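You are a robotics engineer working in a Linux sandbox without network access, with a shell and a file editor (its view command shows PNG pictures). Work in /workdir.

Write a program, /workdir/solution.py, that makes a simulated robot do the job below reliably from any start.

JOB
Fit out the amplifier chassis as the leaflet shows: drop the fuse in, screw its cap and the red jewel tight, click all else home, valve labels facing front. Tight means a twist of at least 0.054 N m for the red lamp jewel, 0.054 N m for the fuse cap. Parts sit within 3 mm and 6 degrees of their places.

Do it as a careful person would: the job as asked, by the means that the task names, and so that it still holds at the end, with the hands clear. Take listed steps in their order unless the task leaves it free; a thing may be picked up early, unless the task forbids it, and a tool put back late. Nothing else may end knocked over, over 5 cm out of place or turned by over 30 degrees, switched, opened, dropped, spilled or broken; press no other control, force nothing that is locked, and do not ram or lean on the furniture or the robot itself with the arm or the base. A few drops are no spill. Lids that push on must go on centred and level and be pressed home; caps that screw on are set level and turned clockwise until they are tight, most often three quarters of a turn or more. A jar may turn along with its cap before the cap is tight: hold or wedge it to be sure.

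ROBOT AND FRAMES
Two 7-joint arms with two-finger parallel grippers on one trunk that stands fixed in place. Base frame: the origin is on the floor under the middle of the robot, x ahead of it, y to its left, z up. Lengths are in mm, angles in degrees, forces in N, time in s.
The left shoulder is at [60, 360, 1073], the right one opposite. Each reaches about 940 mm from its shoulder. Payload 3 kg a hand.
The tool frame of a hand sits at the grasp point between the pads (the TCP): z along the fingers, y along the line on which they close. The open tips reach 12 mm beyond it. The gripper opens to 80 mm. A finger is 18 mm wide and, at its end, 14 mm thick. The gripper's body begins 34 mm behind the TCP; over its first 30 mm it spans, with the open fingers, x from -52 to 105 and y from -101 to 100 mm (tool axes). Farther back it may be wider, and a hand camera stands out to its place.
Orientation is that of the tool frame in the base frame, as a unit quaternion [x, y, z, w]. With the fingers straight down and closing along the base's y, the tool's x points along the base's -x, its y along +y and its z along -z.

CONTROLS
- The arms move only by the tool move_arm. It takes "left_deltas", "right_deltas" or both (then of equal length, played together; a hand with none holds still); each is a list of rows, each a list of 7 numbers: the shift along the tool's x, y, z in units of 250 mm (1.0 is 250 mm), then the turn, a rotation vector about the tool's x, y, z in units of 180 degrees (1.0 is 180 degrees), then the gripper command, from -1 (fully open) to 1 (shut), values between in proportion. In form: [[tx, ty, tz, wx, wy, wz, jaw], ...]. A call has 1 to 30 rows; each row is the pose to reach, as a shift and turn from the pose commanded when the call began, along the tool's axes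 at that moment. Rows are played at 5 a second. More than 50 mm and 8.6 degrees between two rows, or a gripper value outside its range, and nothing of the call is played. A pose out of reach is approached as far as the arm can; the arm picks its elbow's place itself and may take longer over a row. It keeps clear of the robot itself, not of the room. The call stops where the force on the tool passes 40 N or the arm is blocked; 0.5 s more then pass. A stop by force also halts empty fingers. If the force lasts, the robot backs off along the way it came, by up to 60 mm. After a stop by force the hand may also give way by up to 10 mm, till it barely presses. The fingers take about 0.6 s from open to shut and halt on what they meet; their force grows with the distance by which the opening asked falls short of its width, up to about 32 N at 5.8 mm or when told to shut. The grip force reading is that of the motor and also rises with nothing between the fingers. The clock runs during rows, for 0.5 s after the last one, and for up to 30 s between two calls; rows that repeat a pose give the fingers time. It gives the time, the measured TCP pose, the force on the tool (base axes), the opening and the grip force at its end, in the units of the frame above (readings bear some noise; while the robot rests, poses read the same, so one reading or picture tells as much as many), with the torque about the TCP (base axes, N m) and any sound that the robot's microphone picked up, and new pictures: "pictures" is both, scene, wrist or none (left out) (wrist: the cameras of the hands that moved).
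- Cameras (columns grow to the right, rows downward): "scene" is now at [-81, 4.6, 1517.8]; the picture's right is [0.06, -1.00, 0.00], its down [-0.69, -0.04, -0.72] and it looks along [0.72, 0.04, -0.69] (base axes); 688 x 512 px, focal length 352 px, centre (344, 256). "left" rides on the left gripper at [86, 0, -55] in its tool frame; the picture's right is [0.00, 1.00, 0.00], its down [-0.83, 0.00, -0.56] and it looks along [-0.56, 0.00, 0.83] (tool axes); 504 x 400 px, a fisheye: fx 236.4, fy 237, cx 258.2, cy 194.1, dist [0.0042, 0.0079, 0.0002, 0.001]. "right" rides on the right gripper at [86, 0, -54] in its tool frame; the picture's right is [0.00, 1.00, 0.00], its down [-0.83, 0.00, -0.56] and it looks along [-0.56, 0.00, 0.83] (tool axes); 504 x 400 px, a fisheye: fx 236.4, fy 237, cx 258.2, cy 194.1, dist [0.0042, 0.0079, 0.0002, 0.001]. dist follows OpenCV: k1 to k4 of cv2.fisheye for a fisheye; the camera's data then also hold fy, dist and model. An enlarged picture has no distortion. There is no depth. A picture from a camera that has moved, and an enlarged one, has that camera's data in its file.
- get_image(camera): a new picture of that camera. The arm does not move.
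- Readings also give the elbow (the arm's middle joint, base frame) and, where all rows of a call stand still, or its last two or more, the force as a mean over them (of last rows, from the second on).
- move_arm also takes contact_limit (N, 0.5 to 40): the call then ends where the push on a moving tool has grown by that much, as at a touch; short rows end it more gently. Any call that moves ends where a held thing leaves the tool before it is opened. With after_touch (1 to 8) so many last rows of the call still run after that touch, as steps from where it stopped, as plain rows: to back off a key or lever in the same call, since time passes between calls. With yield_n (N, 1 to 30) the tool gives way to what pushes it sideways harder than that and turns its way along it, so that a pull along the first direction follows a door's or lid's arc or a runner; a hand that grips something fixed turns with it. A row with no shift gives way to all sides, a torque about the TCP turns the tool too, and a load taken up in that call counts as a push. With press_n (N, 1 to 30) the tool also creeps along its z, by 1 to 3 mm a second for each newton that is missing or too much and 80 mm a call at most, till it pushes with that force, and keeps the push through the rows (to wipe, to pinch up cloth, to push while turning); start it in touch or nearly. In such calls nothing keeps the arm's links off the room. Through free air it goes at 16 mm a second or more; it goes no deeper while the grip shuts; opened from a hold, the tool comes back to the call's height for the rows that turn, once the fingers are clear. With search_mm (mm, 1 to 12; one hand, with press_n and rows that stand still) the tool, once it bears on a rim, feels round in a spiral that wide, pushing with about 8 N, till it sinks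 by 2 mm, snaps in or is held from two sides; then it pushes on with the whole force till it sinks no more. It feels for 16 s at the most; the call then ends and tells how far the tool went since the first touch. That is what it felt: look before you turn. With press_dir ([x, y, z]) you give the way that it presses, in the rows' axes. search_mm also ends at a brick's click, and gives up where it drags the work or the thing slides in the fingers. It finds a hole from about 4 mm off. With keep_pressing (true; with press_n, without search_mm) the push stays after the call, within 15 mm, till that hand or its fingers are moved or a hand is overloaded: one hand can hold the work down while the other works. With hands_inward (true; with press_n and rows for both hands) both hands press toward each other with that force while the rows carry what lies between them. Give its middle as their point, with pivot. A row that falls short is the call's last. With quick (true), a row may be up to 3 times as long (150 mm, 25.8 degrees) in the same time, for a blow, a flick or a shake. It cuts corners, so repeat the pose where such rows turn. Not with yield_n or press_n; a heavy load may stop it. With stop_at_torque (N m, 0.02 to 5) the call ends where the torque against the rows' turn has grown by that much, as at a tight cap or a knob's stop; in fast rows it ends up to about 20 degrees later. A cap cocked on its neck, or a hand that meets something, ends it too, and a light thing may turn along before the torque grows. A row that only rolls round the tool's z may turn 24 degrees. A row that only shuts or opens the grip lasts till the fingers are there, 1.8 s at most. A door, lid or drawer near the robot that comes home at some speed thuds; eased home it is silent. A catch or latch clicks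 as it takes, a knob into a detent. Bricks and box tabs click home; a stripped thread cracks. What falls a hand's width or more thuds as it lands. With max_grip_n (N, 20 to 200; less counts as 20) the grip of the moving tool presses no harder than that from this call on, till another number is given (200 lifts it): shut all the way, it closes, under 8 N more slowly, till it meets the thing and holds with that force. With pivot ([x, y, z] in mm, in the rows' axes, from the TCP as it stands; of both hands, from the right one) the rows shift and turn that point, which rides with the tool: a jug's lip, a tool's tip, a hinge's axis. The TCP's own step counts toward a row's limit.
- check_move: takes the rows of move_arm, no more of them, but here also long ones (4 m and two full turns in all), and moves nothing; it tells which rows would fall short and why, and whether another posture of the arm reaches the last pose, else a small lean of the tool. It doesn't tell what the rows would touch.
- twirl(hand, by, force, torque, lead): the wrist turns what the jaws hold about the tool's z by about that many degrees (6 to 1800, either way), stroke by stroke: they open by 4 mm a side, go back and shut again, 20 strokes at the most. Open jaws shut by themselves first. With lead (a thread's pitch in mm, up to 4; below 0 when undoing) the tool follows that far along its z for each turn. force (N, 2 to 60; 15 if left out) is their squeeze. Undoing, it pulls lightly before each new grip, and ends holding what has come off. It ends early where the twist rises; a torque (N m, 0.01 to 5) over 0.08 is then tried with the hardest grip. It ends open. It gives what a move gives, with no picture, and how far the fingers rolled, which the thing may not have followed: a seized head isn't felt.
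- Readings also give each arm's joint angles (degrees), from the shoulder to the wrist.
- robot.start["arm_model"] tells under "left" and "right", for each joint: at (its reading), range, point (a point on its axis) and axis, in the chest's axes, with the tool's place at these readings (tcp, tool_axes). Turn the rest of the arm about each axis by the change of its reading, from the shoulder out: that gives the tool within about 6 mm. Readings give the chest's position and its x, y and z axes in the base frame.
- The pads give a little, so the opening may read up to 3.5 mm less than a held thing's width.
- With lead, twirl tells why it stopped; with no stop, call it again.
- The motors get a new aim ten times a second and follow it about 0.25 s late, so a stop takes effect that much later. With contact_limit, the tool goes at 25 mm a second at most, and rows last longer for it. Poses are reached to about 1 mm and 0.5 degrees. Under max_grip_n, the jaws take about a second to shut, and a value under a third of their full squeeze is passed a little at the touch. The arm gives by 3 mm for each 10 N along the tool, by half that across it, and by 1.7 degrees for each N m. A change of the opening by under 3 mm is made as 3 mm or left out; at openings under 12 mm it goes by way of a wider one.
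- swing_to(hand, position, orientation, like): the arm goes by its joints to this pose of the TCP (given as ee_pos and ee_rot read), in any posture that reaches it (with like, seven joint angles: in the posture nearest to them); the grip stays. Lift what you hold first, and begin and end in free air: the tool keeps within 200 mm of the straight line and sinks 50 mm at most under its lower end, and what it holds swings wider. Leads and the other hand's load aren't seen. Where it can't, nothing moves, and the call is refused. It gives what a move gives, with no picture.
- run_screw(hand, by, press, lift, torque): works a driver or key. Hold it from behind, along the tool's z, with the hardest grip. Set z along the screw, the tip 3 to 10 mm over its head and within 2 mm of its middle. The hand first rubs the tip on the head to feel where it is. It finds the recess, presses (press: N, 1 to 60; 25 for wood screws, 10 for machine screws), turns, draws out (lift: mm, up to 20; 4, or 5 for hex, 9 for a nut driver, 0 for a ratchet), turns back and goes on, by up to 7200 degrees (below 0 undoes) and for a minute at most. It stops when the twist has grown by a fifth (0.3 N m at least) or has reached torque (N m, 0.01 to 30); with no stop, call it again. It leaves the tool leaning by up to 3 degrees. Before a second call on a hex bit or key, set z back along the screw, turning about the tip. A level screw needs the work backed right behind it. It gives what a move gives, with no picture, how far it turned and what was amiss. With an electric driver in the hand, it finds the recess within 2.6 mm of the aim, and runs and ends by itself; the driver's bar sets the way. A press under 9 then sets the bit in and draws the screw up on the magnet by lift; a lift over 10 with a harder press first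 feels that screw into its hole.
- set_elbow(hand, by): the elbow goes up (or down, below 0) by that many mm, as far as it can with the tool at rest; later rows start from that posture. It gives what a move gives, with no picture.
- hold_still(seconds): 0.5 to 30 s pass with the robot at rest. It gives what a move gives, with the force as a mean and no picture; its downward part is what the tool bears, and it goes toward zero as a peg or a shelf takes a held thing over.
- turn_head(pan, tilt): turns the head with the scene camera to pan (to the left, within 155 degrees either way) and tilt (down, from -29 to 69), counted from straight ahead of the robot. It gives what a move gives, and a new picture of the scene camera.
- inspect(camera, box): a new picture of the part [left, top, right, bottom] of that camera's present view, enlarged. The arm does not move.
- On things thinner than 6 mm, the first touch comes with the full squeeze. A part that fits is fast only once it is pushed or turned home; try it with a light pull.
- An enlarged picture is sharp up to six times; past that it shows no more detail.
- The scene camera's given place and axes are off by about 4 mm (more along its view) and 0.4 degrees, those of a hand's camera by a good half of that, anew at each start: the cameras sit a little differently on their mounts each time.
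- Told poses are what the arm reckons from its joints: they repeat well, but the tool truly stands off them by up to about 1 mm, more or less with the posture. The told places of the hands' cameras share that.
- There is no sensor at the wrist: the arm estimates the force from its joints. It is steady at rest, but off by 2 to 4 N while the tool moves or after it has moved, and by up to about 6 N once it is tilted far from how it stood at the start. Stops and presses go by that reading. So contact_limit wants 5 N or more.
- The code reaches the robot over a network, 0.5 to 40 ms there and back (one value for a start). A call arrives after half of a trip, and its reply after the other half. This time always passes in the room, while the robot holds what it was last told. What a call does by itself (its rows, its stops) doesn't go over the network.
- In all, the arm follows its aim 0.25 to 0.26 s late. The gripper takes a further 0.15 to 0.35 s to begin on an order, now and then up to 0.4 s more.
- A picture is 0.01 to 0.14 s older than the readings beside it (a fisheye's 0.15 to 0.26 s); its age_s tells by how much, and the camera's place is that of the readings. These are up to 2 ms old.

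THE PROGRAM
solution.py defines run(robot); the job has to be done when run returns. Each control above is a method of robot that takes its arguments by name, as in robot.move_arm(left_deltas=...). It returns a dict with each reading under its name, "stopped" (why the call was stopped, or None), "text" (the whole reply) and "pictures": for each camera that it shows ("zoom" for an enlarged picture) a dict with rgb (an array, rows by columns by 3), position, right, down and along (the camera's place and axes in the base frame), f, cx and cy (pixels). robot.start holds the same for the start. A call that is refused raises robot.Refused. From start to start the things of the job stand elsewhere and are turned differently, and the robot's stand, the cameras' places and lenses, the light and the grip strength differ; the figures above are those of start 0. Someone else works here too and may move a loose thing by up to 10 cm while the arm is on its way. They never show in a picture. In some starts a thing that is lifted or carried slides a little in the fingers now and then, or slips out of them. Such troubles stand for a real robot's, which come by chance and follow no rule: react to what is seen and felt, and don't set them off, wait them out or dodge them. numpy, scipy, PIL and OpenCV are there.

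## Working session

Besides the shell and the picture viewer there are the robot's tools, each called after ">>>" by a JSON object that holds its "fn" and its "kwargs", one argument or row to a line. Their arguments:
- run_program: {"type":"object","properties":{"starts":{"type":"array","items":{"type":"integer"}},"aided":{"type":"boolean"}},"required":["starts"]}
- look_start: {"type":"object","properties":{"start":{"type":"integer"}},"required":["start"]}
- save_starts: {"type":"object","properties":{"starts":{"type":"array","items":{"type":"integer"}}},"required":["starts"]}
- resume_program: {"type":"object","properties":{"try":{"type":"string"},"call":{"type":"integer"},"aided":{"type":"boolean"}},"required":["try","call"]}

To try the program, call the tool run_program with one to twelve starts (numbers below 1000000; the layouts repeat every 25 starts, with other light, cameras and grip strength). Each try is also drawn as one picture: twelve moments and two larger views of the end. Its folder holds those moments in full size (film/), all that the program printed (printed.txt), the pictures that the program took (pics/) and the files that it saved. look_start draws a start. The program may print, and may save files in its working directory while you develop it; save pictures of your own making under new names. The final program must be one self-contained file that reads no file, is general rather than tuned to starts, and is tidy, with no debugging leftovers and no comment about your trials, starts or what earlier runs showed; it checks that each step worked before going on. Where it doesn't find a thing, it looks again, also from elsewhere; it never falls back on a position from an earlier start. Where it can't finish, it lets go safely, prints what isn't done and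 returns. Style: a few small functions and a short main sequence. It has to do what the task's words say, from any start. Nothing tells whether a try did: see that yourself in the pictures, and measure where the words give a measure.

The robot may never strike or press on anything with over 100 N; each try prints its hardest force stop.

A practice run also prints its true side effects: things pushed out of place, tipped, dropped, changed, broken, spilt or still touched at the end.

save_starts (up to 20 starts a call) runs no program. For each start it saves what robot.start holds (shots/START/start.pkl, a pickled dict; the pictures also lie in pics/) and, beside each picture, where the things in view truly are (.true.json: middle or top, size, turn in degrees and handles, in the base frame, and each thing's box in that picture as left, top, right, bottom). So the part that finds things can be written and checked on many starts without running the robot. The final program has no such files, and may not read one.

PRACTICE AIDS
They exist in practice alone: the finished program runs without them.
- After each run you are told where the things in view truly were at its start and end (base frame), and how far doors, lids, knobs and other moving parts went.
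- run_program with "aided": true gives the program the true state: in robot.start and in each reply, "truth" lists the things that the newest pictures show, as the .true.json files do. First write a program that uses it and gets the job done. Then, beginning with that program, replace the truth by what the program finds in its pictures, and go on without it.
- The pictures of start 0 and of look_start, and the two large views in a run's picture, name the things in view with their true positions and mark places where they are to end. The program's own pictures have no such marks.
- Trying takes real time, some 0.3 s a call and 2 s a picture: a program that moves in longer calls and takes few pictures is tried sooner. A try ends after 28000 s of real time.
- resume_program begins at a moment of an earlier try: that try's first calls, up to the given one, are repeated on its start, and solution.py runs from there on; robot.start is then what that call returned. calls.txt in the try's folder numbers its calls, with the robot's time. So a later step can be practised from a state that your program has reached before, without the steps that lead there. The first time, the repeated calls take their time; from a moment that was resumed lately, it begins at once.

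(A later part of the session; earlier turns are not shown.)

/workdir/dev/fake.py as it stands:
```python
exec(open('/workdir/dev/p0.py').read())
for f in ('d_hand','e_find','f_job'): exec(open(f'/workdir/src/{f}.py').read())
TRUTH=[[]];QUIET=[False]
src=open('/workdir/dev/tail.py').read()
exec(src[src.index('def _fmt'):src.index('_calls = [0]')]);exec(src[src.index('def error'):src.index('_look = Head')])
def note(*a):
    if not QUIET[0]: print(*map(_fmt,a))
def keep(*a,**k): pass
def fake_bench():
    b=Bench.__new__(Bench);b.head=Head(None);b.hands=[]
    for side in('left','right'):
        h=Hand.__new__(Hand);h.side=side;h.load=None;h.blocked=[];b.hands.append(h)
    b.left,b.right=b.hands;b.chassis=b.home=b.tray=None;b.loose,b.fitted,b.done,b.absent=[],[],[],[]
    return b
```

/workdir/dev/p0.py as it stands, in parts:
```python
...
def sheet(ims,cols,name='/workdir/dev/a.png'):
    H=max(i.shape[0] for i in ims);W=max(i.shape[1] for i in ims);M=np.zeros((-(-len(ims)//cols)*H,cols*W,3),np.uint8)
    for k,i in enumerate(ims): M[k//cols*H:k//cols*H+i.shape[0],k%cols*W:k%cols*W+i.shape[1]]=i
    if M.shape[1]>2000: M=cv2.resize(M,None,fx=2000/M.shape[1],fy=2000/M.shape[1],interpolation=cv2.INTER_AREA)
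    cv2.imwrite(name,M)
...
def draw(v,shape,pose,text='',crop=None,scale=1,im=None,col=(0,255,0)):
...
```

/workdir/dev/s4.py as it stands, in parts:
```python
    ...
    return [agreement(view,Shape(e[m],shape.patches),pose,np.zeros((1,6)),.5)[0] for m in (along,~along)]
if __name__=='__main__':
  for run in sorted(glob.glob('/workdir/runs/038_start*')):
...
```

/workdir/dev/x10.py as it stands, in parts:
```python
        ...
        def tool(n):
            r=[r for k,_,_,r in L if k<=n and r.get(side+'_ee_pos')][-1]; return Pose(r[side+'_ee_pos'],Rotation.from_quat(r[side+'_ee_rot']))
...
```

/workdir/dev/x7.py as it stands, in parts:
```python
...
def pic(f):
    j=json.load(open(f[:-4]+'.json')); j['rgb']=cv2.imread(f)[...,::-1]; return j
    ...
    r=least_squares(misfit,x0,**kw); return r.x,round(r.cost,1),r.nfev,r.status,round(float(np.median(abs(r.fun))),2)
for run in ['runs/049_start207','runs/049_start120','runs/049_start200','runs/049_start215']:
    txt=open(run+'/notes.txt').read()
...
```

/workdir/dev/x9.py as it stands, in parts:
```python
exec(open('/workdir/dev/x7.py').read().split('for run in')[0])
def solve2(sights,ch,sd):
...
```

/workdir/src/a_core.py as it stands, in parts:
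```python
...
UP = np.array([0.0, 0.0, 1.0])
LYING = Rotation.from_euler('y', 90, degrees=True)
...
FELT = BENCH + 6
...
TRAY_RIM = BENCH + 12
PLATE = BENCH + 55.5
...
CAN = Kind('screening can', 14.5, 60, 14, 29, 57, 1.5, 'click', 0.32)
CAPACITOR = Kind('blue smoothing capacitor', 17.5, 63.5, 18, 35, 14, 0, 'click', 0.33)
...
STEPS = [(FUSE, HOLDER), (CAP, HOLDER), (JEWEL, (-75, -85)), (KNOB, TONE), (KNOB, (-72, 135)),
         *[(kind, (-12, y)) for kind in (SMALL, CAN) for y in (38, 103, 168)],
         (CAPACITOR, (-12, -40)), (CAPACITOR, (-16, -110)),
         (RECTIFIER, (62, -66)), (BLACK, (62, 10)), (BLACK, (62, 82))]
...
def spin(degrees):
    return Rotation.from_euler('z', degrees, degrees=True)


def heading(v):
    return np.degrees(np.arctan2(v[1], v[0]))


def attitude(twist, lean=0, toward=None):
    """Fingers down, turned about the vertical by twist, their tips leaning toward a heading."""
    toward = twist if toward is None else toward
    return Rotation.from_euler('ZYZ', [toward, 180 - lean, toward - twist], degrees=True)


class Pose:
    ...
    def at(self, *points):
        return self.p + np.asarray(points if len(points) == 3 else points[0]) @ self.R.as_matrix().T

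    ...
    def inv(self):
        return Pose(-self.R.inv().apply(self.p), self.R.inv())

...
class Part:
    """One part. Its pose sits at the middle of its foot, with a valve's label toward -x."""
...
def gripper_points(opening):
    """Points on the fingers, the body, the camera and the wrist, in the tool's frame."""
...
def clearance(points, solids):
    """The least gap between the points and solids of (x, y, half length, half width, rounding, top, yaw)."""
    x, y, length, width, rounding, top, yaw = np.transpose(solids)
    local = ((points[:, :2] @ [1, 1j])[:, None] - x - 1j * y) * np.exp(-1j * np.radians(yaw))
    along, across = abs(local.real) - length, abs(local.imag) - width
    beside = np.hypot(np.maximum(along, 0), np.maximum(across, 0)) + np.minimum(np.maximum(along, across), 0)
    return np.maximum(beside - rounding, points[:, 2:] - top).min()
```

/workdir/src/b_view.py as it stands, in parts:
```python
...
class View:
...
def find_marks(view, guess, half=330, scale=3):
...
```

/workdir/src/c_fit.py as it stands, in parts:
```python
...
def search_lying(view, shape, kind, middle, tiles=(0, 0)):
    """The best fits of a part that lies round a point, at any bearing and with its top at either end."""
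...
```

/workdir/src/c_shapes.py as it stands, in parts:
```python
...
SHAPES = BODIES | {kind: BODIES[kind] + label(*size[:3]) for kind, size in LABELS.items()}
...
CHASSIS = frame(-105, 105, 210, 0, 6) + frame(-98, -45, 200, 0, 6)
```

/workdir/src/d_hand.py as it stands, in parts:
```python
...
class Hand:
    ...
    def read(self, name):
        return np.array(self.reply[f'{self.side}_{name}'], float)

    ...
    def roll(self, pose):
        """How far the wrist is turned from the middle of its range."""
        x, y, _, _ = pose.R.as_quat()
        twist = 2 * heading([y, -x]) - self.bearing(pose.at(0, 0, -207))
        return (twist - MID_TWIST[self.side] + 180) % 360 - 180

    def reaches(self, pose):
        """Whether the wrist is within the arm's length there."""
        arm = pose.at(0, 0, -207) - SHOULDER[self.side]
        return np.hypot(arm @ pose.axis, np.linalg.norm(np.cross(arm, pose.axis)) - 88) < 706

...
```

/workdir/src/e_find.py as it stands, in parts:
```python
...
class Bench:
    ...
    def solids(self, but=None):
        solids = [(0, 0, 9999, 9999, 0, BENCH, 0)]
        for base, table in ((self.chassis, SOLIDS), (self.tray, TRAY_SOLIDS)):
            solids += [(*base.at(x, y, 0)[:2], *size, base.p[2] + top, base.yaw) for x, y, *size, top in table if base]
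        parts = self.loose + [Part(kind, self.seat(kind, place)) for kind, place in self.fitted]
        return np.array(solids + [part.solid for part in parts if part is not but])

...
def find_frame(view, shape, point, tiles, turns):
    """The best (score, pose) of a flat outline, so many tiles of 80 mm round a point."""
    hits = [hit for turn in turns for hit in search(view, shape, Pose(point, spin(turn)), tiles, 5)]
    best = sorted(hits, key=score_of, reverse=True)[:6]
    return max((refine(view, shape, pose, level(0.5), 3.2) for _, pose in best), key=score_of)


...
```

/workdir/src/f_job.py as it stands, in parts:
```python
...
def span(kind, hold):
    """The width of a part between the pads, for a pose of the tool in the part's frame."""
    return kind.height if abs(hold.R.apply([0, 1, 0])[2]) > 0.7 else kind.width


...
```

>>> {"fn": "run_program", "kwargs": {
  "starts": [207,302,303,306,309,312,314,316,318,319,321,322]
}}

```text
start 207: the program ran to its end; ended at 1305 s after 804 calls; force stops 2, the hardest at 40 N; side effects: none; picture: runs/050_start207/film.png
truly, at the start (base frame, mm): small valve middle [638.0, 635.0, 776.0], turned -86.0 degrees; small valve middle [643.0, 573.0, 776.0], turned -86.0 degrees; small valve middle [648.0, 511.0, 776.0], turned -86.0 degrees; black based valve middle [723.0, 641.0, 802.0], turned -86.0 degrees; black based valve middle [728.0, 579.0, 802.0], turned -86.0 degrees; rectifier valve middle [732.0, 517.0, 808.0], turned -86.0 degrees; screening can middle [702.0, -61.0, 776.0], turned -90.0 degrees; screening can middle [701.0, -125.0, 776.0], turned -90.0 degrees; screening can middle [701.0, -189.0, 776.0], turned -90.0 degrees; blue smoothing capacitor middle [769.0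, -85.0, 777.0], turned -90.0 degrees; blue smoothing capacitor middle [768.0, -165.0, 777.0], turned -90.0 degrees; amplifier knob middle [609.0, -56.0, 754.0], turned -90.0 degrees; amplifier knob middle [654.0, -103.0, 754.0], turned -90.0 degrees; red lamp jewel middle [605.0, -128.0, 758.0], turned -90.0 degrees; fuse cap middle [653.0, -155.0, 758.0], turned -90.0 degrees; chassis parts tray middle [693.0, -125.0, 749.0], turned -90.0 degrees
truly, at the end (base frame, mm): small valve middle [803.0, 388.0, 824.0], turned -89.0 degrees; small valve middle [803.0, 323.0, 824.0], turned -89.0 degrees; small valve middle [804.0, 258.0, 824.0], turned -90.0 degrees; black based valve middle [878.0, 302.0, 850.0], turned -90.0 degrees; black based valve middle [878.0, 230.0, 850.0], turned -90.0 degrees; rectifier valve middle [878.0, 154.0, 856.0], turned -89.0 degrees; screening can middle [804.0, 258.0, 827.0], turned -91.0 degrees; screening can middle [803.0, 323.0, 827.0], turned -91.0 degrees; screening can middle [803.0, 388.0, 827.0], turned -91.0 degrees; blue smoothing capacitor middle [804.0, 180.0, 827.0], turned -42.0 degrees; blue smoothing capacitor middle [800.0, 110.0, 827.0], turned -90.0 degrees; amplifier knob middle [743.0, 287.0, 806.0], turned -99.0 degrees; amplifier knob middle [743.0, 354.0, 806.0], turned -90.0 degrees; red lamp jewel middle [741.0, 134.0, 810.0], turned -89.0 degrees; fuse cap middle [749.0, 51.0, 819.0], turned -89.0 degrees; hand microphone middle [433.0, 670.0, 774.0], turned 94.0 degrees

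start 302: the program ran to its end; ended at 1681 s after 1051 calls; force stops 3, the hardest at 55 N; side effects: none; picture: runs/050_start302/film.png
truly, at the start (base frame, mm): small valve middle [701.0, 572.0, 776.0], turned -90.0 degrees; small valve middle [701.0, 510.0, 776.0], turned -90.0 degrees; small valve middle [701.0, 448.0, 776.0], turned -90.0 degrees; black based valve middle [786.0, 571.0, 802.0], turned -90.0 degrees; black based valve middle [786.0, 509.0, 802.0], turned -90.0 degrees; rectifier valve middle [786.0, 447.0, 808.0], turned -90.0 degrees; screening can middle [736.0, -114.0, 776.0], turned -90.0 degrees; screening can middle [735.0, -178.0, 776.0], turned -90.0 degrees; screening can middle [735.0, -242.0, 776.0], turned -90.0 degrees; blue smoothing capacitor middle [802.0, -138.0, 777.0], turned -90.0 degrees; blue smoothing capacitor middle [802.0, -218.0, 777.0], turned -90.0 degrees; amplifier knob middle [643.0, -109.0, 754.0], turned -90.0 degrees; amplifier knob middle [687.0, -156.0, 754.0], turned -90.0 degrees; red lamp jewel middle [639.0, -181.0, 758.0], turned -90.0 degrees; fuse cap middle [687.0, -208.0, 758.0], turned -90.0 degrees; chassis parts tray middle [727.0, -178.0, 749.0], turned -90.0 degrees
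truly, at the end (base frame, mm): small valve middle [851.0, 335.0, 824.0], turned -87.0 degrees; small valve middle [852.0, 270.0, 824.0], turned -88.0 degrees; small valve middle [853.0, 205.0, 824.0], turned -90.0 degrees; black based valve middle [926.0, 250.0, 850.0], turned -90.0 degrees; black based valve middle [927.0, 178.0, 850.0], turned -89.0 degrees; rectifier valve middle [928.0, 102.0, 857.0], turned -89.0 degrees; screening can middle [853.0, 205.0, 827.0], turned -90.0 degrees; screening can middle [852.0, 270.0, 827.0], turned -90.0 degrees; screening can middle [851.0, 335.0, 827.0], turned -105.0 degrees; blue smoothing capacitor middle [853.0, 127.0, 827.0], turned -58.0 degrees; blue smoothing capacitor middle [850.0, 57.0, 827.0], turned -90.0 degrees; amplifier knob middle [792.0, 235.0, 806.0], turned -106.0 degrees; amplifier knob middle [791.0, 302.0, 806.0], turned -90.0 degrees; red lamp jewel middle [791.0, 82.0, 810.0], turned -79.0 degrees; fuse cap middle [799.0, -1.0, 819.0], turned -71.0 degrees; hand microphone middle [483.0, 620.0, 774.0], turned 94.0 degrees
Trouble: stopped in row 1 (left hand): the force on the tool passed its limit at 55 N (the readings are from after the stop); the commanded pose is now the measured one

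start 303: the program ran to its end; ended at 1804 s after 1098 calls; force stops 0; side effects: none; picture: runs/050_start303/film.png
truly, at the start (base frame, mm): small valve middle [650.0, 578.0, 776.0], turned -93.0 degrees; small valve middle [647.0, 516.0, 776.0], turned -93.0 degrees; small valve middle [644.0, 454.0, 776.0], turned -93.0 degrees; black based valve middle [735.0, 574.0, 802.0], turned -93.0 degrees; black based valve middle [732.0, 512.0, 802.0], turned -93.0 degrees; rectifier valve middle [729.0, 450.0, 808.0], turned -93.0 degrees; screening can middle [690.0, -108.0, 776.0], turned -92.0 degrees; screening can middle [688.0, -172.0, 776.0], turned -92.0 degrees; screening can middle [685.0, -236.0, 776.0], turned -92.0 degrees; blue smoothing capacitor middle [756.0, -135.0, 777.0], turned -92.0 degrees; blue smoothing capacitor middle [753.0, -215.0, 777.0], turned -92.0 degrees; amplifier knob middle [598.0, -100.0, 754.0], turned -92.0 degrees; amplifier knob middle [641.0, -148.0, 754.0], turned -92.0 degrees; red lamp jewel middle [592.0, -172.0, 758.0], turned -92.0 degrees; fuse cap middle [639.0, -200.0, 758.0], turned -92.0 degrees; chassis parts tray middle [680.0, -172.0, 749.0], turned -92.0 degrees
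truly, at the end (base frame, mm): cartridge fuse middle [744.0, 5.0, 811.0], turned -99.0 degrees; small valve middle [810.0, 338.0, 824.0], turned -93.0 degrees; small valve middle [809.0, 273.0, 824.0], turned -92.0 degrees; small valve middle [807.0, 208.0, 824.0], turned -91.0 degrees; black based valve middle [882.0, 250.0, 850.0], turned -92.0 degrees; black based valve middle [880.0, 178.0, 850.0], turned -92.0 degrees; rectifier valve middle [878.0, 102.0, 856.0], turned -91.0 degrees; screening can middle [809.0, -55.0, 754.0], turned 88.0 degrees; screening can middle [807.0, 209.0, 827.0], turned -95.0 degrees; screening can middle [809.0, 273.0, 827.0], turned -95.0 degrees; blue smoothing capacitor middle [805.0, 131.0, 827.0], turned -110.0 degrees; blue smoothing capacitor middle [799.0, 61.0, 827.0], turned -95.0 degrees; amplifier knob middle [748.0, 240.0, 806.0], turned -94.0 degrees; amplifier knob middle [749.0, 307.0, 806.0], turned -94.0 degrees; red lamp jewel middle [740.0, 87.0, 810.0], turned -90.0 degrees; fuse cap middle [745.0, 4.0, 819.0], turned -95.0 degrees
Trouble: stopped in row 4 (left hand): the held thing left the tool; the commanded pose is now the measured one
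Trouble: there is no room to stand the screening can up
Trouble: there is no room to stand the screening can up
Trouble: there is no room to stand the screening can up
Trouble: stopped in row 4 (left hand): the held thing left the tool; the commanded pose is now the measured one
Trouble: there is no room to stand the screening can up
Trouble: there is no room to stand the screening can up
Trouble: there is no room to stand the screening can up
Not done: the screening can at (-12, 168)

start 306: the program ran to its end; ended at 1455 s after 879 calls; force stops 2, the hardest at 40 N; side effects: none; picture: runs/050_start306/film.png
truly, at the start (base frame, mm): small valve middle [646.0, 627.0, 776.0], turned -90.0 degrees; small valve middle [646.0, 565.0, 776.0], turned -90.0 degrees; small valve middle [646.0, 503.0, 776.0], turned -90.0 degrees; black based valve middle [731.0, 626.0, 802.0], turned -90.0 degrees; black based valve middle [731.0, 564.0, 802.0], turned -90.0 degrees; rectifier valve middle [731.0, 502.0, 808.0], turned -90.0 degrees; screening can middle [698.0, -51.0, 776.0], turned -90.0 degrees; screening can middle [905.0, -119.0, 755.0], turned 98.0 degrees; screening can middle [698.0, -179.0, 776.0], turned -90.0 degrees; blue smoothing capacitor middle [765.0, -75.0, 777.0], turned -90.0 degrees; blue smoothing capacitor middle [765.0, -155.0, 777.0], turned -90.0 degrees; amplifier knob middle [605.0, -47.0, 754.0], turned -90.0 degrees; amplifier knob middle [650.0, -93.0, 754.0], turned -90.0 degrees; red lamp jewel middle [602.0, -119.0, 758.0], turned -90.0 degrees; fuse cap middle [650.0, -145.0, 758.0], turned -90.0 degrees; chassis parts tray middle [690.0, -115.0, 749.0], turned -90.0 degrees
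truly, at the end (base frame, mm): small valve middle [810.0, 388.0, 824.0], turned -92.0 degrees; small valve middle [809.0, 323.0, 824.0], turned -92.0 degrees; small valve middle [807.0, 258.0, 824.0], turned -92.0 degrees; black based valve middle [882.0, 300.0, 850.0], turned -91.0 degrees; black based valve middle [880.0, 228.0, 850.0], turned -92.0 degrees; rectifier valve middle [878.0, 152.0, 856.0], turned -92.0 degrees; screening can middle [807.0, 258.0, 827.0], turned -76.0 degrees; screening can middle [810.0, 388.0, 827.0], turned 29.0 degrees; screening can middle [809.0, 323.0, 827.0], turned -59.0 degrees; blue smoothing capacitor middle [805.0, 180.0, 827.0], turned -123.0 degrees; blue smoothing capacitor middle [799.0, 110.0, 827.0], turned -92.0 degrees; amplifier knob middle [748.0, 290.0, 806.0], turned -91.0 degrees; amplifier knob middle [749.0, 357.0, 806.0], turned -91.0 degrees; red lamp jewel middle [741.0, 137.0, 810.0], turned -61.0 degrees; fuse cap middle [745.0, 54.0, 819.0], turned -93.0 degrees; hand microphone middle [434.0, 669.0, 774.0], turned 94.0 degrees
Trouble: the red lamp jewel is not where it was

start 309: the program ran to its end; ended at 1688 s after 1149 calls; force stops 2, the hardest at 46 N; side effects: none; picture: runs/050_start309/film.png
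truly, at the start (base frame, mm): small valve middle [628.0, 574.0, 776.0], turned -87.0 degrees; small valve middle [632.0, 512.0, 776.0], turned -87.0 degrees; small valve middle [635.0, 450.0, 776.0], turned -87.0 degrees; black based valve middle [713.0, 578.0, 802.0], turned -87.0 degrees; black based valve middle [717.0, 516.0, 802.0], turned -87.0 degrees; rectifier valve middle [720.0, 454.0, 808.0], turned -87.0 degrees; screening can middle [708.0, -124.0, 776.0], turned -89.0 degrees; screening can middle [709.0, -188.0, 776.0], turned -89.0 degrees; screening can middle [710.0, -252.0, 776.0], turned -89.0 degrees; blue smoothing capacitor middle [776.0, -147.0, 777.0], turned -89.0 degrees; blue smoothing capacitor middle [776.0, -227.0, 777.0], turned -89.0 degrees; amplifier knob middle [615.0, -121.0, 754.0], turned -89.0 degrees; amplifier knob middle [661.0, -166.0, 754.0], turned -89.0 degrees; red lamp jewel middle [613.0, -193.0, 758.0], turned -89.0 degrees; fuse cap middle [661.0, -218.0, 758.0], turned -89.0 degrees; chassis parts tray middle [701.0, -188.0, 749.0], turned -89.0 degrees
truly, at the end (base frame, mm): small valve middle [804.0, 337.0, 824.0], turned -90.0 degrees; small valve middle [804.0, 272.0, 824.0], turned -90.0 degrees; small valve middle [805.0, 207.0, 824.0], turned -90.0 degrees; black based valve middle [942.0, 563.0, 756.0], turned 164.0 degrees; black based valve middle [879.0, 179.0, 850.0], turned -89.0 degrees; rectifier valve middle [880.0, 103.0, 856.0], turned -90.0 degrees; screening can middle [805.0, 207.0, 827.0], turned -23.0 degrees; screening can middle [804.0, 272.0, 827.0], turned -75.0 degrees; screening can middle [804.0, 337.0, 827.0], turned -88.0 degrees; blue smoothing capacitor middle [805.0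, 129.0, 827.0], turned -57.0 degrees; blue smoothing capacitor middle [802.0, 59.0, 827.0], turned -89.0 degrees; amplifier knob middle [744.0, 236.0, 806.0], turned -76.0 degrees; amplifier knob middle [744.0, 303.0, 806.0], turned -75.0 degrees; red lamp jewel middle [743.0, 83.0, 810.0], turned -86.0 degrees; fuse cap middle [750.0, 0.0, 819.0], turned -64.0 degrees; hand microphone middle [434.0, 619.0, 774.0], turned 94.0 degrees
Trouble: stopped in row 3 (left hand): the held thing left the tool; the commanded pose is now the measured one
Trouble: no black based valve is to be seen
Trouble: no black based valve is to be seen
Trouble: no black based valve is to be seen
Trouble: no black based valve is to be seen
Trouble: no black based valve is to be seen
Not done: the black based valve at (62, 82)

start 312: the program ran to its end; ended at 1421 s after 874 calls; force stops 3, the hardest at 40 N; side effects: none; picture: runs/050_start312/film.png
truly, at the start (base frame, mm): small valve middle [647.0, 632.0, 776.0], turned -93.0 degrees; small valve middle [644.0, 570.0, 776.0], turned -93.0 degrees; small valve middle [641.0, 508.0, 776.0], turned -93.0 degrees; black based valve middle [732.0, 628.0, 802.0], turned -93.0 degrees; black based valve middle [729.0, 566.0, 802.0], turned -93.0 degrees; rectifier valve middle [726.0, 504.0, 808.0], turned -93.0 degrees; screening can middle [701.0, -65.0, 776.0], turned -88.0 degrees; screening can middle [703.0, -129.0, 776.0], turned -88.0 degrees; screening can middle [562.0, -222.0, 755.0], turned -82.0 degrees; blue smoothing capacitor middle [769.0, -87.0, 777.0], turned -88.0 degrees; blue smoothing capacitor middle [772.0, -167.0, 777.0], turned -88.0 degrees; amplifier knob middle [555.0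, -85.0, 748.0], turned 25.0 degrees; amplifier knob middle [654.0, -109.0, 754.0], turned -88.0 degrees; red lamp jewel middle [607.0, -137.0, 758.0], turned -88.0 degrees; fuse cap middle [656.0, -161.0, 758.0], turned -88.0 degrees; chassis parts tray middle [695.0, -130.0, 749.0], turned -88.0 degrees
truly, at the end (base frame, mm): small valve middle [796.0, 385.0, 824.0], turned -90.0 degrees; small valve middle [797.0, 320.0, 824.0], turned -89.0 degrees; small valve middle [799.0, 255.0, 824.0], turned -89.0 degrees; black based valve middle [872.0, 301.0, 850.0], turned -89.0 degrees; black based valve middle [873.0, 229.0, 850.0], turned -89.0 degrees; rectifier valve middle [875.0, 153.0, 856.0], turned -89.0 degrees; screening can middle [799.0, 255.0, 827.0], turned -86.0 degrees; screening can middle [797.0, 320.0, 827.0], turned -87.0 degrees; screening can middle [796.0, 385.0, 827.0], turned -102.0 degrees; blue smoothing capacitor middle [800.0, 177.0, 827.0], turned -87.0 degrees; blue smoothing capacitor middle [797.0, 107.0, 827.0], turned -83.0 degrees; amplifier knob middle [738.0, 284.0, 806.0], turned 26.0 degrees; amplifier knob middle [737.0, 351.0, 806.0], turned -86.0 degrees; red lamp jewel middle [738.0, 131.0, 810.0], turned -79.0 degrees; fuse cap middle [746.0, 48.0, 819.0], turned -84.0 degrees; hand microphone middle [434.0, 669.0, 774.0], turned 94.0 degrees
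Trouble: the blue smoothing capacitor is not where it was

start 314: the program ran to its end; ended at 1609 s after 1012 calls; force stops 0; side effects: none; picture: runs/050_start314/film.png
truly, at the start (base frame, mm): small valve middle [696.0, 568.0, 776.0], turned -84.0 degrees; small valve middle [702.0, 506.0, 776.0], turned -84.0 degrees; small valve middle [709.0, 445.0, 776.0], turned -84.0 degrees; black based valve middle [780.0, 577.0, 802.0], turned -84.0 degrees; black based valve middle [787.0, 515.0, 802.0], turned -84.0 degrees; rectifier valve middle [793.0, 453.0, 808.0], turned -84.0 degrees; screening can middle [768.0, -116.0, 776.0], turned -90.0 degrees; screening can middle [769.0, -180.0, 776.0], turned -90.0 degrees; screening can middle [769.0, -244.0, 776.0], turned -90.0 degrees; blue smoothing capacitor middle [835.0, -140.0, 777.0], turned -90.0 degrees; blue smoothing capacitor middle [836.0, -220.0, 777.0], turned -90.0 degrees; amplifier knob middle [675.0, -113.0, 754.0], turned -90.0 degrees; amplifier knob middle [720.0, -158.0, 754.0], turned -90.0 degrees; red lamp jewel middle [673.0, -185.0, 758.0], turned -90.0 degrees; fuse cap middle [721.0, -210.0, 758.0], turned -90.0 degrees; chassis parts tray middle [761.0, -180.0, 749.0], turned -90.0 degrees
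truly, at the end (base frame, mm): small valve middle [853.0, 340.0, 824.0], turned -90.0 degrees; small valve middle [854.0, 275.0, 824.0], turned -89.0 degrees; small valve middle [854.0, 210.0, 824.0], turned -91.0 degrees; black based valve middle [928.0, 254.0, 850.0], turned -89.0 degrees; black based valve middle [928.0, 182.0, 850.0], turned -90.0 degrees; rectifier valve middle [929.0, 106.0, 856.0], turned -89.0 degrees; screening can middle [854.0, 210.0, 827.0], turned -135.0 degrees; screening can middle [854.0, 275.0, 827.0], turned -90.0 degrees; screening can middle [853.0, 340.0, 827.0], turned -90.0 degrees; blue smoothing capacitor middle [854.0, 132.0, 827.0], turned -57.0 degrees; blue smoothing capacitor middle [851.0, 62.0, 827.0], turned -89.0 degrees; amplifier knob middle [794.0, 239.0, 806.0], turned -73.0 degrees; amplifier knob middle [793.0, 306.0, 806.0], turned -74.0 degrees; red lamp jewel middle [792.0, 86.0, 810.0], turned -90.0 degrees; fuse cap middle [799.0, 3.0, 819.0], turned -87.0 degrees; hand microphone middle [483.0, 620.0, 774.0], turned 94.0 degrees
Trouble: stopped in row 2 (left hand): the held thing left the tool; the commanded pose is now the measured one

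start 316: the program ran to its end; ended at 1731 s after 1107 calls; force stops 0; side effects: none; picture: runs/050_start316/film.png
truly, at the start (base frame, mm): small valve middle [741.0, 571.0, 776.0], turned -95.0 degrees; small valve middle [736.0, 509.0, 776.0], turned -95.0 degrees; small valve middle [731.0, 447.0, 776.0], turned -95.0 degrees; black based valve middle [826.0, 564.0, 802.0], turned -95.0 degrees; black based valve middle [821.0, 502.0, 802.0], turned -95.0 degrees; rectifier valve middle [816.0, 440.0, 808.0], turned -95.0 degrees; screening can middle [802.0, -109.0, 776.0], turned -92.0 degrees; screening can middle [800.0, -173.0, 776.0], turned -92.0 degrees; screening can middle [797.0, -237.0, 776.0], turned -92.0 degrees; blue smoothing capacitor middle [868.0, -135.0, 777.0], turned -92.0 degrees; blue smoothing capacitor middle [865.0, -215.0, 777.0], turned -92.0 degrees; amplifier knob middle [710.0, -101.0, 754.0], turned -92.0 degrees; amplifier knob middle [753.0, -149.0, 754.0], turned -92.0 degrees; red lamp jewel middle [704.0, -173.0, 758.0], turned -92.0 degrees; fuse cap middle [751.0, -201.0, 758.0], turned -92.0 degrees; chassis parts tray middle [792.0, -172.0, 749.0], turned -92.0 degrees
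truly, at the end (base frame, mm): small valve middle [907.0, 337.0, 824.0], turned -90.0 degrees; small valve middle [906.0, 272.0, 824.0], turned -90.0 degrees; small valve middle [905.0, 207.0, 824.0], turned -92.0 degrees; black based valve middle [980.0, 250.0, 850.0], turned -91.0 degrees; black based valve middle [979.0, 178.0, 850.0], turned -91.0 degrees; rectifier valve middle [978.0, 102.0, 856.0], turned -90.0 degrees; screening can middle [905.0, 207.0, 827.0], turned -159.0 degrees; screening can middle [906.0, 272.0, 827.0], turned -93.0 degrees; screening can middle [907.0, 337.0, 827.0], turned -94.0 degrees; blue smoothing capacitor middle [904.0, 129.0, 827.0], turned -77.0 degrees; blue smoothing capacitor middle [899.0, 59.0, 827.0], turned -93.0 degrees; amplifier knob middle [846.0, 238.0, 806.0], turned -124.0 degrees; amplifier knob middle [846.0, 305.0, 806.0], turned -93.0 degrees; red lamp jewel middle [840.0, 85.0, 810.0], turned -93.0 degrees; fuse cap middle [846.0, 2.0, 819.0], turned -107.0 degrees; hand microphone middle [533.0, 620.0, 774.0], turned 94.0 degrees

start 318: the program ran to its end; ended at 1416 s after 882 calls; force stops 0; side effects: none; picture: runs/050_start318/film.png
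truly, at the start (base frame, mm): small valve middle [701.0, 674.0, 776.0], turned -86.0 degrees; small valve middle [706.0, 613.0, 776.0], turned -86.0 degrees; small valve middle [710.0, 551.0, 776.0], turned -86.0 degrees; black based valve middle [786.0, 681.0, 802.0], turned -86.0 degrees; black based valve middle [791.0, 619.0, 802.0], turned -86.0 degrees; rectifier valve middle [795.0, 557.0, 808.0], turned -86.0 degrees; screening can middle [724.0, -6.0, 776.0], turned -92.0 degrees; screening can middle [722.0, -70.0, 776.0], turned -92.0 degrees; screening can middle [719.0, -134.0, 776.0], turned -92.0 degrees; blue smoothing capacitor middle [790.0, -32.0, 777.0], turned -92.0 degrees; blue smoothing capacitor middle [787.0, -112.0, 777.0], turned -92.0 degrees; amplifier knob middle [631.0, 1.0, 754.0], turned -92.0 degrees; amplifier knob middle [674.0, -46.0, 754.0], turned -92.0 degrees; red lamp jewel middle [626.0, -70.0, 758.0], turned -92.0 degrees; fuse cap middle [673.0, -98.0, 758.0], turned -92.0 degrees; chassis parts tray middle [714.0, -70.0, 749.0], turned -92.0 degrees
truly, at the end (base frame, mm): small valve middle [855.0, 438.0, 824.0], turned -88.0 degrees; small valve middle [856.0, 373.0, 824.0], turned -87.0 degrees; small valve middle [857.0, 308.0, 824.0], turned -88.0 degrees; black based valve middle [930.0, 353.0, 850.0], turned -89.0 degrees; black based valve middle [932.0, 281.0, 850.0], turned -89.0 degrees; rectifier valve middle [933.0, 205.0, 856.0], turned -88.0 degrees; screening can middle [857.0, 308.0, 827.0], turned -105.0 degrees; screening can middle [856.0, 373.0, 827.0], turned -91.0 degrees; screening can middle [855.0, 438.0, 827.0], turned -91.0 degrees; blue smoothing capacitor middle [858.0, 230.0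, 827.0], turned -43.0 degrees; blue smoothing capacitor middle [856.0, 160.0, 827.0], turned -91.0 degrees; amplifier knob middle [797.0, 337.0, 806.0], turned -106.0 degrees; amplifier knob middle [795.0, 404.0, 806.0], turned -91.0 degrees; red lamp jewel middle [796.0, 184.0, 810.0], turned -84.0 degrees; fuse cap middle [805.0, 101.0, 819.0], turned -86.0 degrees; hand microphone middle [484.0, 719.0, 774.0], turned 94.0 degrees

start 319: the program ran to its end; ended at 1310 s after 819 calls; force stops 3, the hardest at 40 N; side effects: none; picture: runs/050_start319/film.png
truly, at the start (base frame, mm): small valve middle [663.0, 616.0, 776.0], turned -92.0 degrees; small valve middle [661.0, 554.0, 776.0], turned -92.0 degrees; small valve middle [659.0, 492.0, 776.0], turned -92.0 degrees; black based valve middle [748.0, 613.0, 802.0], turned -92.0 degrees; black based valve middle [746.0, 551.0, 802.0], turned -92.0 degrees; rectifier valve middle [744.0, 489.0, 808.0], turned -92.0 degrees; screening can middle [714.0, -62.0, 776.0], turned -92.0 degrees; screening can middle [712.0, -126.0, 776.0], turned -92.0 degrees; screening can middle [710.0, -190.0, 776.0], turned -92.0 degrees; blue smoothing capacitor middle [780.0, -88.0, 777.0], turned -92.0 degrees; blue smoothing capacitor middle [777.0, -168.0, 777.0], turned -92.0 degrees; amplifier knob middle [621.0, -55.0, 754.0], turned -92.0 degrees; amplifier knob middle [664.0, -103.0, 754.0], turned -92.0 degrees; red lamp jewel middle [616.0, -127.0, 758.0], turned -92.0 degrees; fuse cap middle [663.0, -155.0, 758.0], turned -92.0 degrees; chassis parts tray middle [704.0, -126.0, 749.0], turned -92.0 degrees
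truly, at the end (base frame, mm): small valve middle [811.0, 393.0, 824.0], turned -89.0 degrees; small valve middle [810.0, 328.0, 824.0], turned -90.0 degrees; small valve middle [809.0, 263.0, 824.0], turned -91.0 degrees; black based valve middle [884.0, 306.0, 850.0], turned -91.0 degrees; black based valve middle [883.0, 234.0, 850.0], turned -91.0 degrees; rectifier valve middle [882.0, 158.0, 857.0], turned -91.0 degrees; screening can middle [809.0, 263.0, 827.0], turned -93.0 degrees; screening can middle [810.0, 328.0, 827.0], turned -93.0 degrees; screening can middle [811.0, 393.0, 827.0], turned -60.0 degrees; blue smoothing capacitor middle [808.0, 185.0, 827.0], turned -77.0 degrees; blue smoothing capacitor middle [803.0, 115.0, 827.0], turned -93.0 degrees; amplifier knob middle [749.0, 294.0, 806.0], turned -93.0 degrees; amplifier knob middle [750.0, 361.0, 806.0], turned -93.0 degrees; red lamp jewel middle [744.0, 141.0, 810.0], turned -93.0 degrees; fuse cap middle [750.0, 58.0, 819.0], turned -89.0 degrees; hand microphone middle [434.0, 669.0, 774.0], turned 94.0 degrees

start 321: the program ran to its end; ended at 1493 s after 920 calls; force stops 1, the hardest at 40 N; side effects: none; picture: runs/050_start321/film.png
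truly, at the start (base frame, mm): small valve middle [705.0, 634.0, 776.0], turned -88.0 degrees; small valve middle [707.0, 572.0, 776.0], turned -88.0 degrees; small valve middle [709.0, 510.0, 776.0], turned -88.0 degrees; black based valve middle [790.0, 637.0, 802.0], turned -88.0 degrees; black based valve middle [792.0, 575.0, 802.0], turned -88.0 degrees; rectifier valve middle [794.0, 513.0, 808.0], turned -88.0 degrees; screening can middle [780.0, -67.0, 776.0], turned -86.0 degrees; screening can middle [785.0, -131.0, 776.0], turned -86.0 degrees; screening can middle [789.0, -194.0, 776.0], turned -86.0 degrees; blue smoothing capacitor middle [849.0, -86.0, 777.0], turned -86.0 degrees; blue smoothing capacitor middle [855.0, -166.0, 777.0], turned -86.0 degrees; amplifier knob middle [687.0, -70.0, 754.0], turned -86.0 degrees; amplifier knob middle [735.0, -112.0, 754.0], turned -86.0 degrees; red lamp jewel middle [689.0, -142.0, 758.0], turned -86.0 degrees; fuse cap middle [739.0, -164.0, 758.0], turned -86.0 degrees; chassis parts tray middle [777.0, -131.0, 749.0], turned -86.0 degrees
truly, at the end (base frame, mm): small valve middle [856.0, 389.0, 824.0], turned -90.0 degrees; small valve middle [856.0, 324.0, 824.0], turned -91.0 degrees; small valve middle [855.0, 259.0, 824.0], turned -91.0 degrees; black based valve middle [930.0, 303.0, 850.0], turned -89.0 degrees; black based valve middle [929.0, 231.0, 850.0], turned -90.0 degrees; rectifier valve middle [929.0, 155.0, 856.0], turned -91.0 degrees; screening can middle [855.0, 259.0, 827.0], turned -102.0 degrees; screening can middle [855.0, 324.0, 827.0], turned -85.0 degrees; screening can middle [855.0, 389.0, 827.0], turned -85.0 degrees; blue smoothing capacitor middle [855.0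, 181.0, 827.0], turned -53.0 degrees; blue smoothing capacitor middle [851.0, 111.0, 827.0], turned -70.0 degrees; amplifier knob middle [795.0, 289.0, 806.0], turned -85.0 degrees; amplifier knob middle [795.0, 356.0, 806.0], turned -85.0 degrees; red lamp jewel middle [792.0, 136.0, 810.0], turned -85.0 degrees; fuse cap middle [799.0, 53.0, 819.0], turned -80.0 degrees; hand microphone middle [484.0, 669.0, 774.0], turned 94.0 degrees

start 322: the program ran to its end; ended at 1356 s after 855 calls; force stops 0; side effects: none; picture: runs/050_start322/film.png
truly, at the start (base frame, mm): small valve middle [631.0, 625.0, 776.0], turned -85.0 degrees; small valve middle [636.0, 563.0, 776.0], turned -85.0 degrees; small valve middle [642.0, 501.0, 776.0], turned -85.0 degrees; black based valve middle [716.0, 632.0, 802.0], turned -85.0 degrees; black based valve middle [721.0, 571.0, 802.0], turned -85.0 degrees; rectifier valve middle [726.0, 509.0, 808.0], turned -85.0 degrees; screening can middle [717.0, -52.0, 776.0], turned -88.0 degrees; screening can middle [719.0, -116.0, 776.0], turned -88.0 degrees; screening can middle [721.0, -180.0, 776.0], turned -88.0 degrees; blue smoothing capacitor middle [785.0, -74.0, 777.0], turned -88.0 degrees; blue smoothing capacitor middle [787.0, -154.0, 777.0], turned -88.0 degrees; amplifier knob middle [624.0, -51.0, 754.0], turned -88.0 degrees; amplifier knob middle [670.0, -96.0, 754.0], turned -88.0 degrees; red lamp jewel middle [623.0, -123.0, 758.0], turned -88.0 degrees; fuse cap middle [672.0, -148.0, 758.0], turned -88.0 degrees; chassis parts tray middle [711.0, -117.0, 749.0], turned -88.0 degrees
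truly, at the end (base frame, mm): small valve middle [802.0, 389.0, 824.0], turned -90.0 degrees; small valve middle [801.0, 324.0, 824.0], turned -89.0 degrees; small valve middle [802.0, 259.0, 824.0], turned -90.0 degrees; black based valve middle [876.0, 303.0, 850.0], turned -90.0 degrees; black based valve middle [875.0, 231.0, 850.0], turned -90.0 degrees; rectifier valve middle [875.0, 155.0, 856.0], turned -89.0 degrees; screening can middle [801.0, 259.0, 827.0], turned -88.0 degrees; screening can middle [801.0, 324.0, 827.0], turned -73.0 degrees; screening can middle [802.0, 389.0, 827.0], turned -88.0 degrees; blue smoothing capacitor middle [801.0, 181.0, 827.0], turned -136.0 degrees; blue smoothing capacitor middle [797.0, 111.0, 827.0], turned -88.0 degrees; amplifier knob middle [741.0, 289.0, 806.0], turned -105.0 degrees; amplifier knob middle [741.0, 356.0, 806.0], turned -88.0 degrees; red lamp jewel middle [738.0, 136.0, 810.0], turned -84.0 degrees; fuse cap middle [745.0, 53.0, 819.0], turned -85.0 degrees; hand microphone middle [434.0, 669.0, 774.0], turned 94.0 degrees
```

```bash
cd /workdir && python3 - <<'EOF'
import cv2,glob,numpy as np,os
ims=[]
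for r in ('303','309'):
    d=f'runs/050_start{r}'
    Z=sorted(glob.glob(d+'/pics/*.png'),key=lambda f:int(os.path.basename(f).split('_')[0]))
    print(r,len(Z),' '.join(os.path.basename(f)[:-4].replace('_zoom','') for f in Z[-130:]))
    ims.append(cv2.imread(d+'/film.png')[600:])
cv2.imwrite('dev/a.png',np.vstack(ims))
EOF
grep -c "" runs/050_start30{3,9}/calls.txt; grep -n "hold_still\|turn_head" runs/050_start303/calls.txt | tr '\n' ' '; echo; grep -n "hold_still\|turn_head" runs/050_start309/calls.txt | tr '\n' ' '
```

```text
303 201 541 542 543 544 545 546 547 548 549 557 569 570 579 588 598 615 627 628 637 648 658_scene 659 664 669 670 671 672 673 674 675 676 677 684 694_scene 695 698 702 703 704 705 706 707 708 709 710 717 728_scene 729 734 738 739 740 741 742 743 744 745 746 751 766 767 775 782 786 799 800 808 820 836_scene 837 842 847 848 849 850 851 852 853 854 855 860 874 875 882 885 892 905 906 913 916 921 933 934 942 945 958 968_scene 969 973 978 979 980 981 982 983 984 985 986 993 1003_scene 1004 1009 1014 1015 1016 1017 1018 1019 1020 1021 1022 1029 1041 1060 1073 1087 1105 1119 1137 1152
309 228 723 730 747_scene 748 753 758 759 760 761 762 763 764 765 766 767 768 769 770 774 778 786 790 795 799 805 809 816_scene 817 822 827 828 829 830 831 832 833 834 835 836 837 838 839 843 847 857 861 865 868 872 877 884_scene 885 888 892 893 894 895 896 897 898 899 900 901 902 903 904 907 911 921 925 930 934 937 941 950_scene 951 956 961 962 963 964 965 966 967 968 969 970 971 972 973 977 981 991 995 1000 1004 1008 1012 1020_scene 1021 1026 1031 1032 1033 1034 1035 1036 1037 1038 1039 1040 1041 1042 1043 1047 1050 1060 1064 1069 1073 1078 1082 1094 1111 1124 1141 1155 1171 1187 1206
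runs/050_start303/calls.txt:1098
runs/050_start309/calls.txt:1149
2:2 1.1 s hold_still 4:4 2.1 s hold_still 13:13 14.2 s turn_head 118:118 167.4 s turn_head 470:470 824.9 s hold_still 473:473 829.2 s hold_still 479:479 838.1 s turn_head 594:594 1017.0 s hold_still 595:595 1018.5 s hold_still 603:603 1028.8 s turn_head 630:630 1080.9 s hold_still 631:631 1082.4 s hold_still 638:638 1091.6 s turn_head 662:662 1138.6 s hold_still 663:663 1140.2 s hold_still 671:671 1150.7 s turn_head 769:769 1298.2 s hold_still 772:772 1303.0 s hold_still 777:777 1309.5 s turn_head 898:898 1476.8 s hold_still 899:899 1478.3 s hold_still 907:907 1488.8 s turn_head 933:933 1532.7 s hold_still 934:934 1534.2 s hold_still 942:942 1546.4 s turn_head 969:969 1590.0 s hold_still 970:970 1591.5 s hold_still 1090:1090 1792.1 s hold_still 1093:1093 1796.4 s hold_still 
2:2 1.1 s hold_still 4:4 2.1 s hold_still 11:11 12.4 s turn_head 112:112 159.2 s turn_head 681:681 1097.0 s hold_still 684:684 1101.6 s hold_still 689:689 1107.7 s turn_head 751:751 1174.9 s hold_still 752:752 1176.4 s hold_still 757:757 1184.2 s turn_head 818:818 1251.0 s hold_still 819:819 1252.6 s hold_still 824:824 1259.0 s turn_head 882:882 1322.8 s hold_still 883:883 1324.3 s hold_still 889:889 1333.3 s turn_head 952:952 1402.6 s hold_still 953:953 1404.2 s hold_still 958:958 1410.6 s turn_head 1021:1021 1477.3 s hold_still 1022:1022 1478.9 s hold_still 1142:1142 1677.8 s hold_still 1145:1145 1682.2 s hold_still 
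```

View /workdir/dev/a.png

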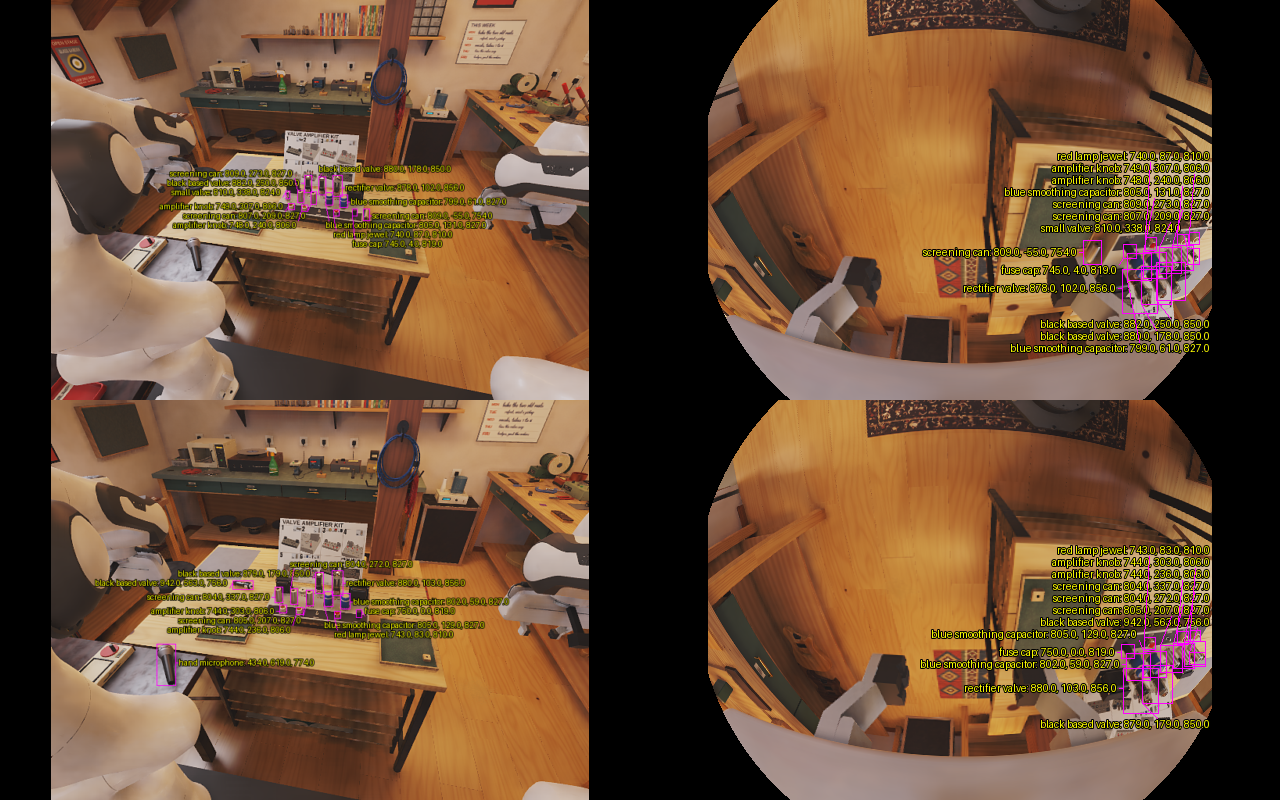

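```bash
cd /workdir && export OMP_NUM_THREADS=1 && cat > dev/y1.py <<'EOF'
exec(open('/workdir/dev/x7.py').read().split('for run in')[0])
d='runs/050_start303/pics/'; V=lambda n:View(pic(d+f'{n}_zoom.png'))
b=fake_bench(); ch=find_marks(V(664),Pose([730,170,PLATE])); b.chassis=b.home=ch[0]
head=find_frame(V(659),CHASSIS,b.chassis.p,(1,1),(-4,0,4))[1]
b.tray=Pose([680,-172,TRAY_RIM],spin(-2)); b.fitted=STEPS[:10]
b.loose=[Part(CAPACITOR,Pose([756,-135,FELT])),Part(CAPACITOR,Pose([753,-215,FELT]))]
v=V(684); s,p=max(search_lying(v,SHAPES[CAN],CAN,np.array([809,-55,754.5]),(1,1)),key=score_of); can=Part(CAN,p); b.loose.append(can)
if __name__=='__main__':
    print(b.chassis.p,b.chassis.yaw,s,can.middle,heading(p.axis),b.chassis.inv().at(can.middle))
    sheet([draw(v,SHAPES[CAN],p),cv2.imread(d+'659_zoom.png'),cv2.imread('runs/050_start309/pics/758_zoom.png')]+[cv2.imread(f'runs/050_start309/pics/{n}_zoom.png') for n in (748,769)],3)
    for turn,back in ((0,4),(180,4),(90,9),(270,9)):
        for lean in range(-48,49,12):
            hold=Pose(30*UP,LYING.inv()*attitude(turn,lean))*Pose(-back*UP); tool=p*hold; h=b.right
            pts=tool.at(gripper_points(span(CAN,hold)+14)); S=b.solids(can)
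            print(turn,lean,h.reaches(tool),b.left.reaches(tool),round(h.roll(tool)),round(pts[:,2].min()),round(clearance(pts,S[S[:,5]>741]),1),end=' | ')
        print()
EOF
python3 dev/y1.py
```

```text
[731.2 170.4 795.5] -0.5368427574388878 0.3520719288364834 [808.2 -58.1 754.5] 179.4 [  79.2 -227.8  -41. ]
0 -48 True True 107 742 -33.4 | 0 -36 True True 108 743 -27.4 | 0 -24 True False 110 744 -30.2 | 0 -12 True False 111 745 -27.6 | 0 0 False False 112 746 -26.8 | 0 12 False False 114 745 -30.3 | 0 24 False False 115 744 -22.9 | 0 36 False False 115 726 -17.8 | 0 48 False False 116 704 -17.8 | 
180 -48 False False -64 742 -17.8 | 180 -36 False False -65 743 -17.8 | 180 -24 False False -65 744 -22.9 | 180 -12 False False -66 745 -30.3 | 180 0 False False -68 746 -26.8 | 180 12 True False -69 745 -27.6 | 180 24 True False -70 744 -30.2 | 180 36 True True -72 726 -27.4 | 180 48 True True -73 704 -33.4 | 
90 -48 True False -146 745 -4.2 | 90 -36 True False -149 747 -21.3 | 90 -24 True False -152 748 -29.2 | 90 -12 False False -155 750 -29.2 | 90 0 False False -158 752 -29.3 | 90 12 False False -160 750 -29.3 | 90 24 False False -163 748 -41.7 | 90 36 False False -165 730 -43.7 | 90 48 False False -167 707 -43.7 | 
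270 -48 False False 13 745 -43.8 | 270 -36 False False 15 747 -36.0 | 270 -24 False False 17 748 -29.2 | 270 -12 False False 20 750 -29.2 | 270 0 False False 22 752 -26.3 | 270 12 False False 25 750 -16.0 | 270 24 True False 28 748 -3.9 | 270 36 True False 31 730 -5.4 | 270 48 True False 34 707 -5.9 | 
```

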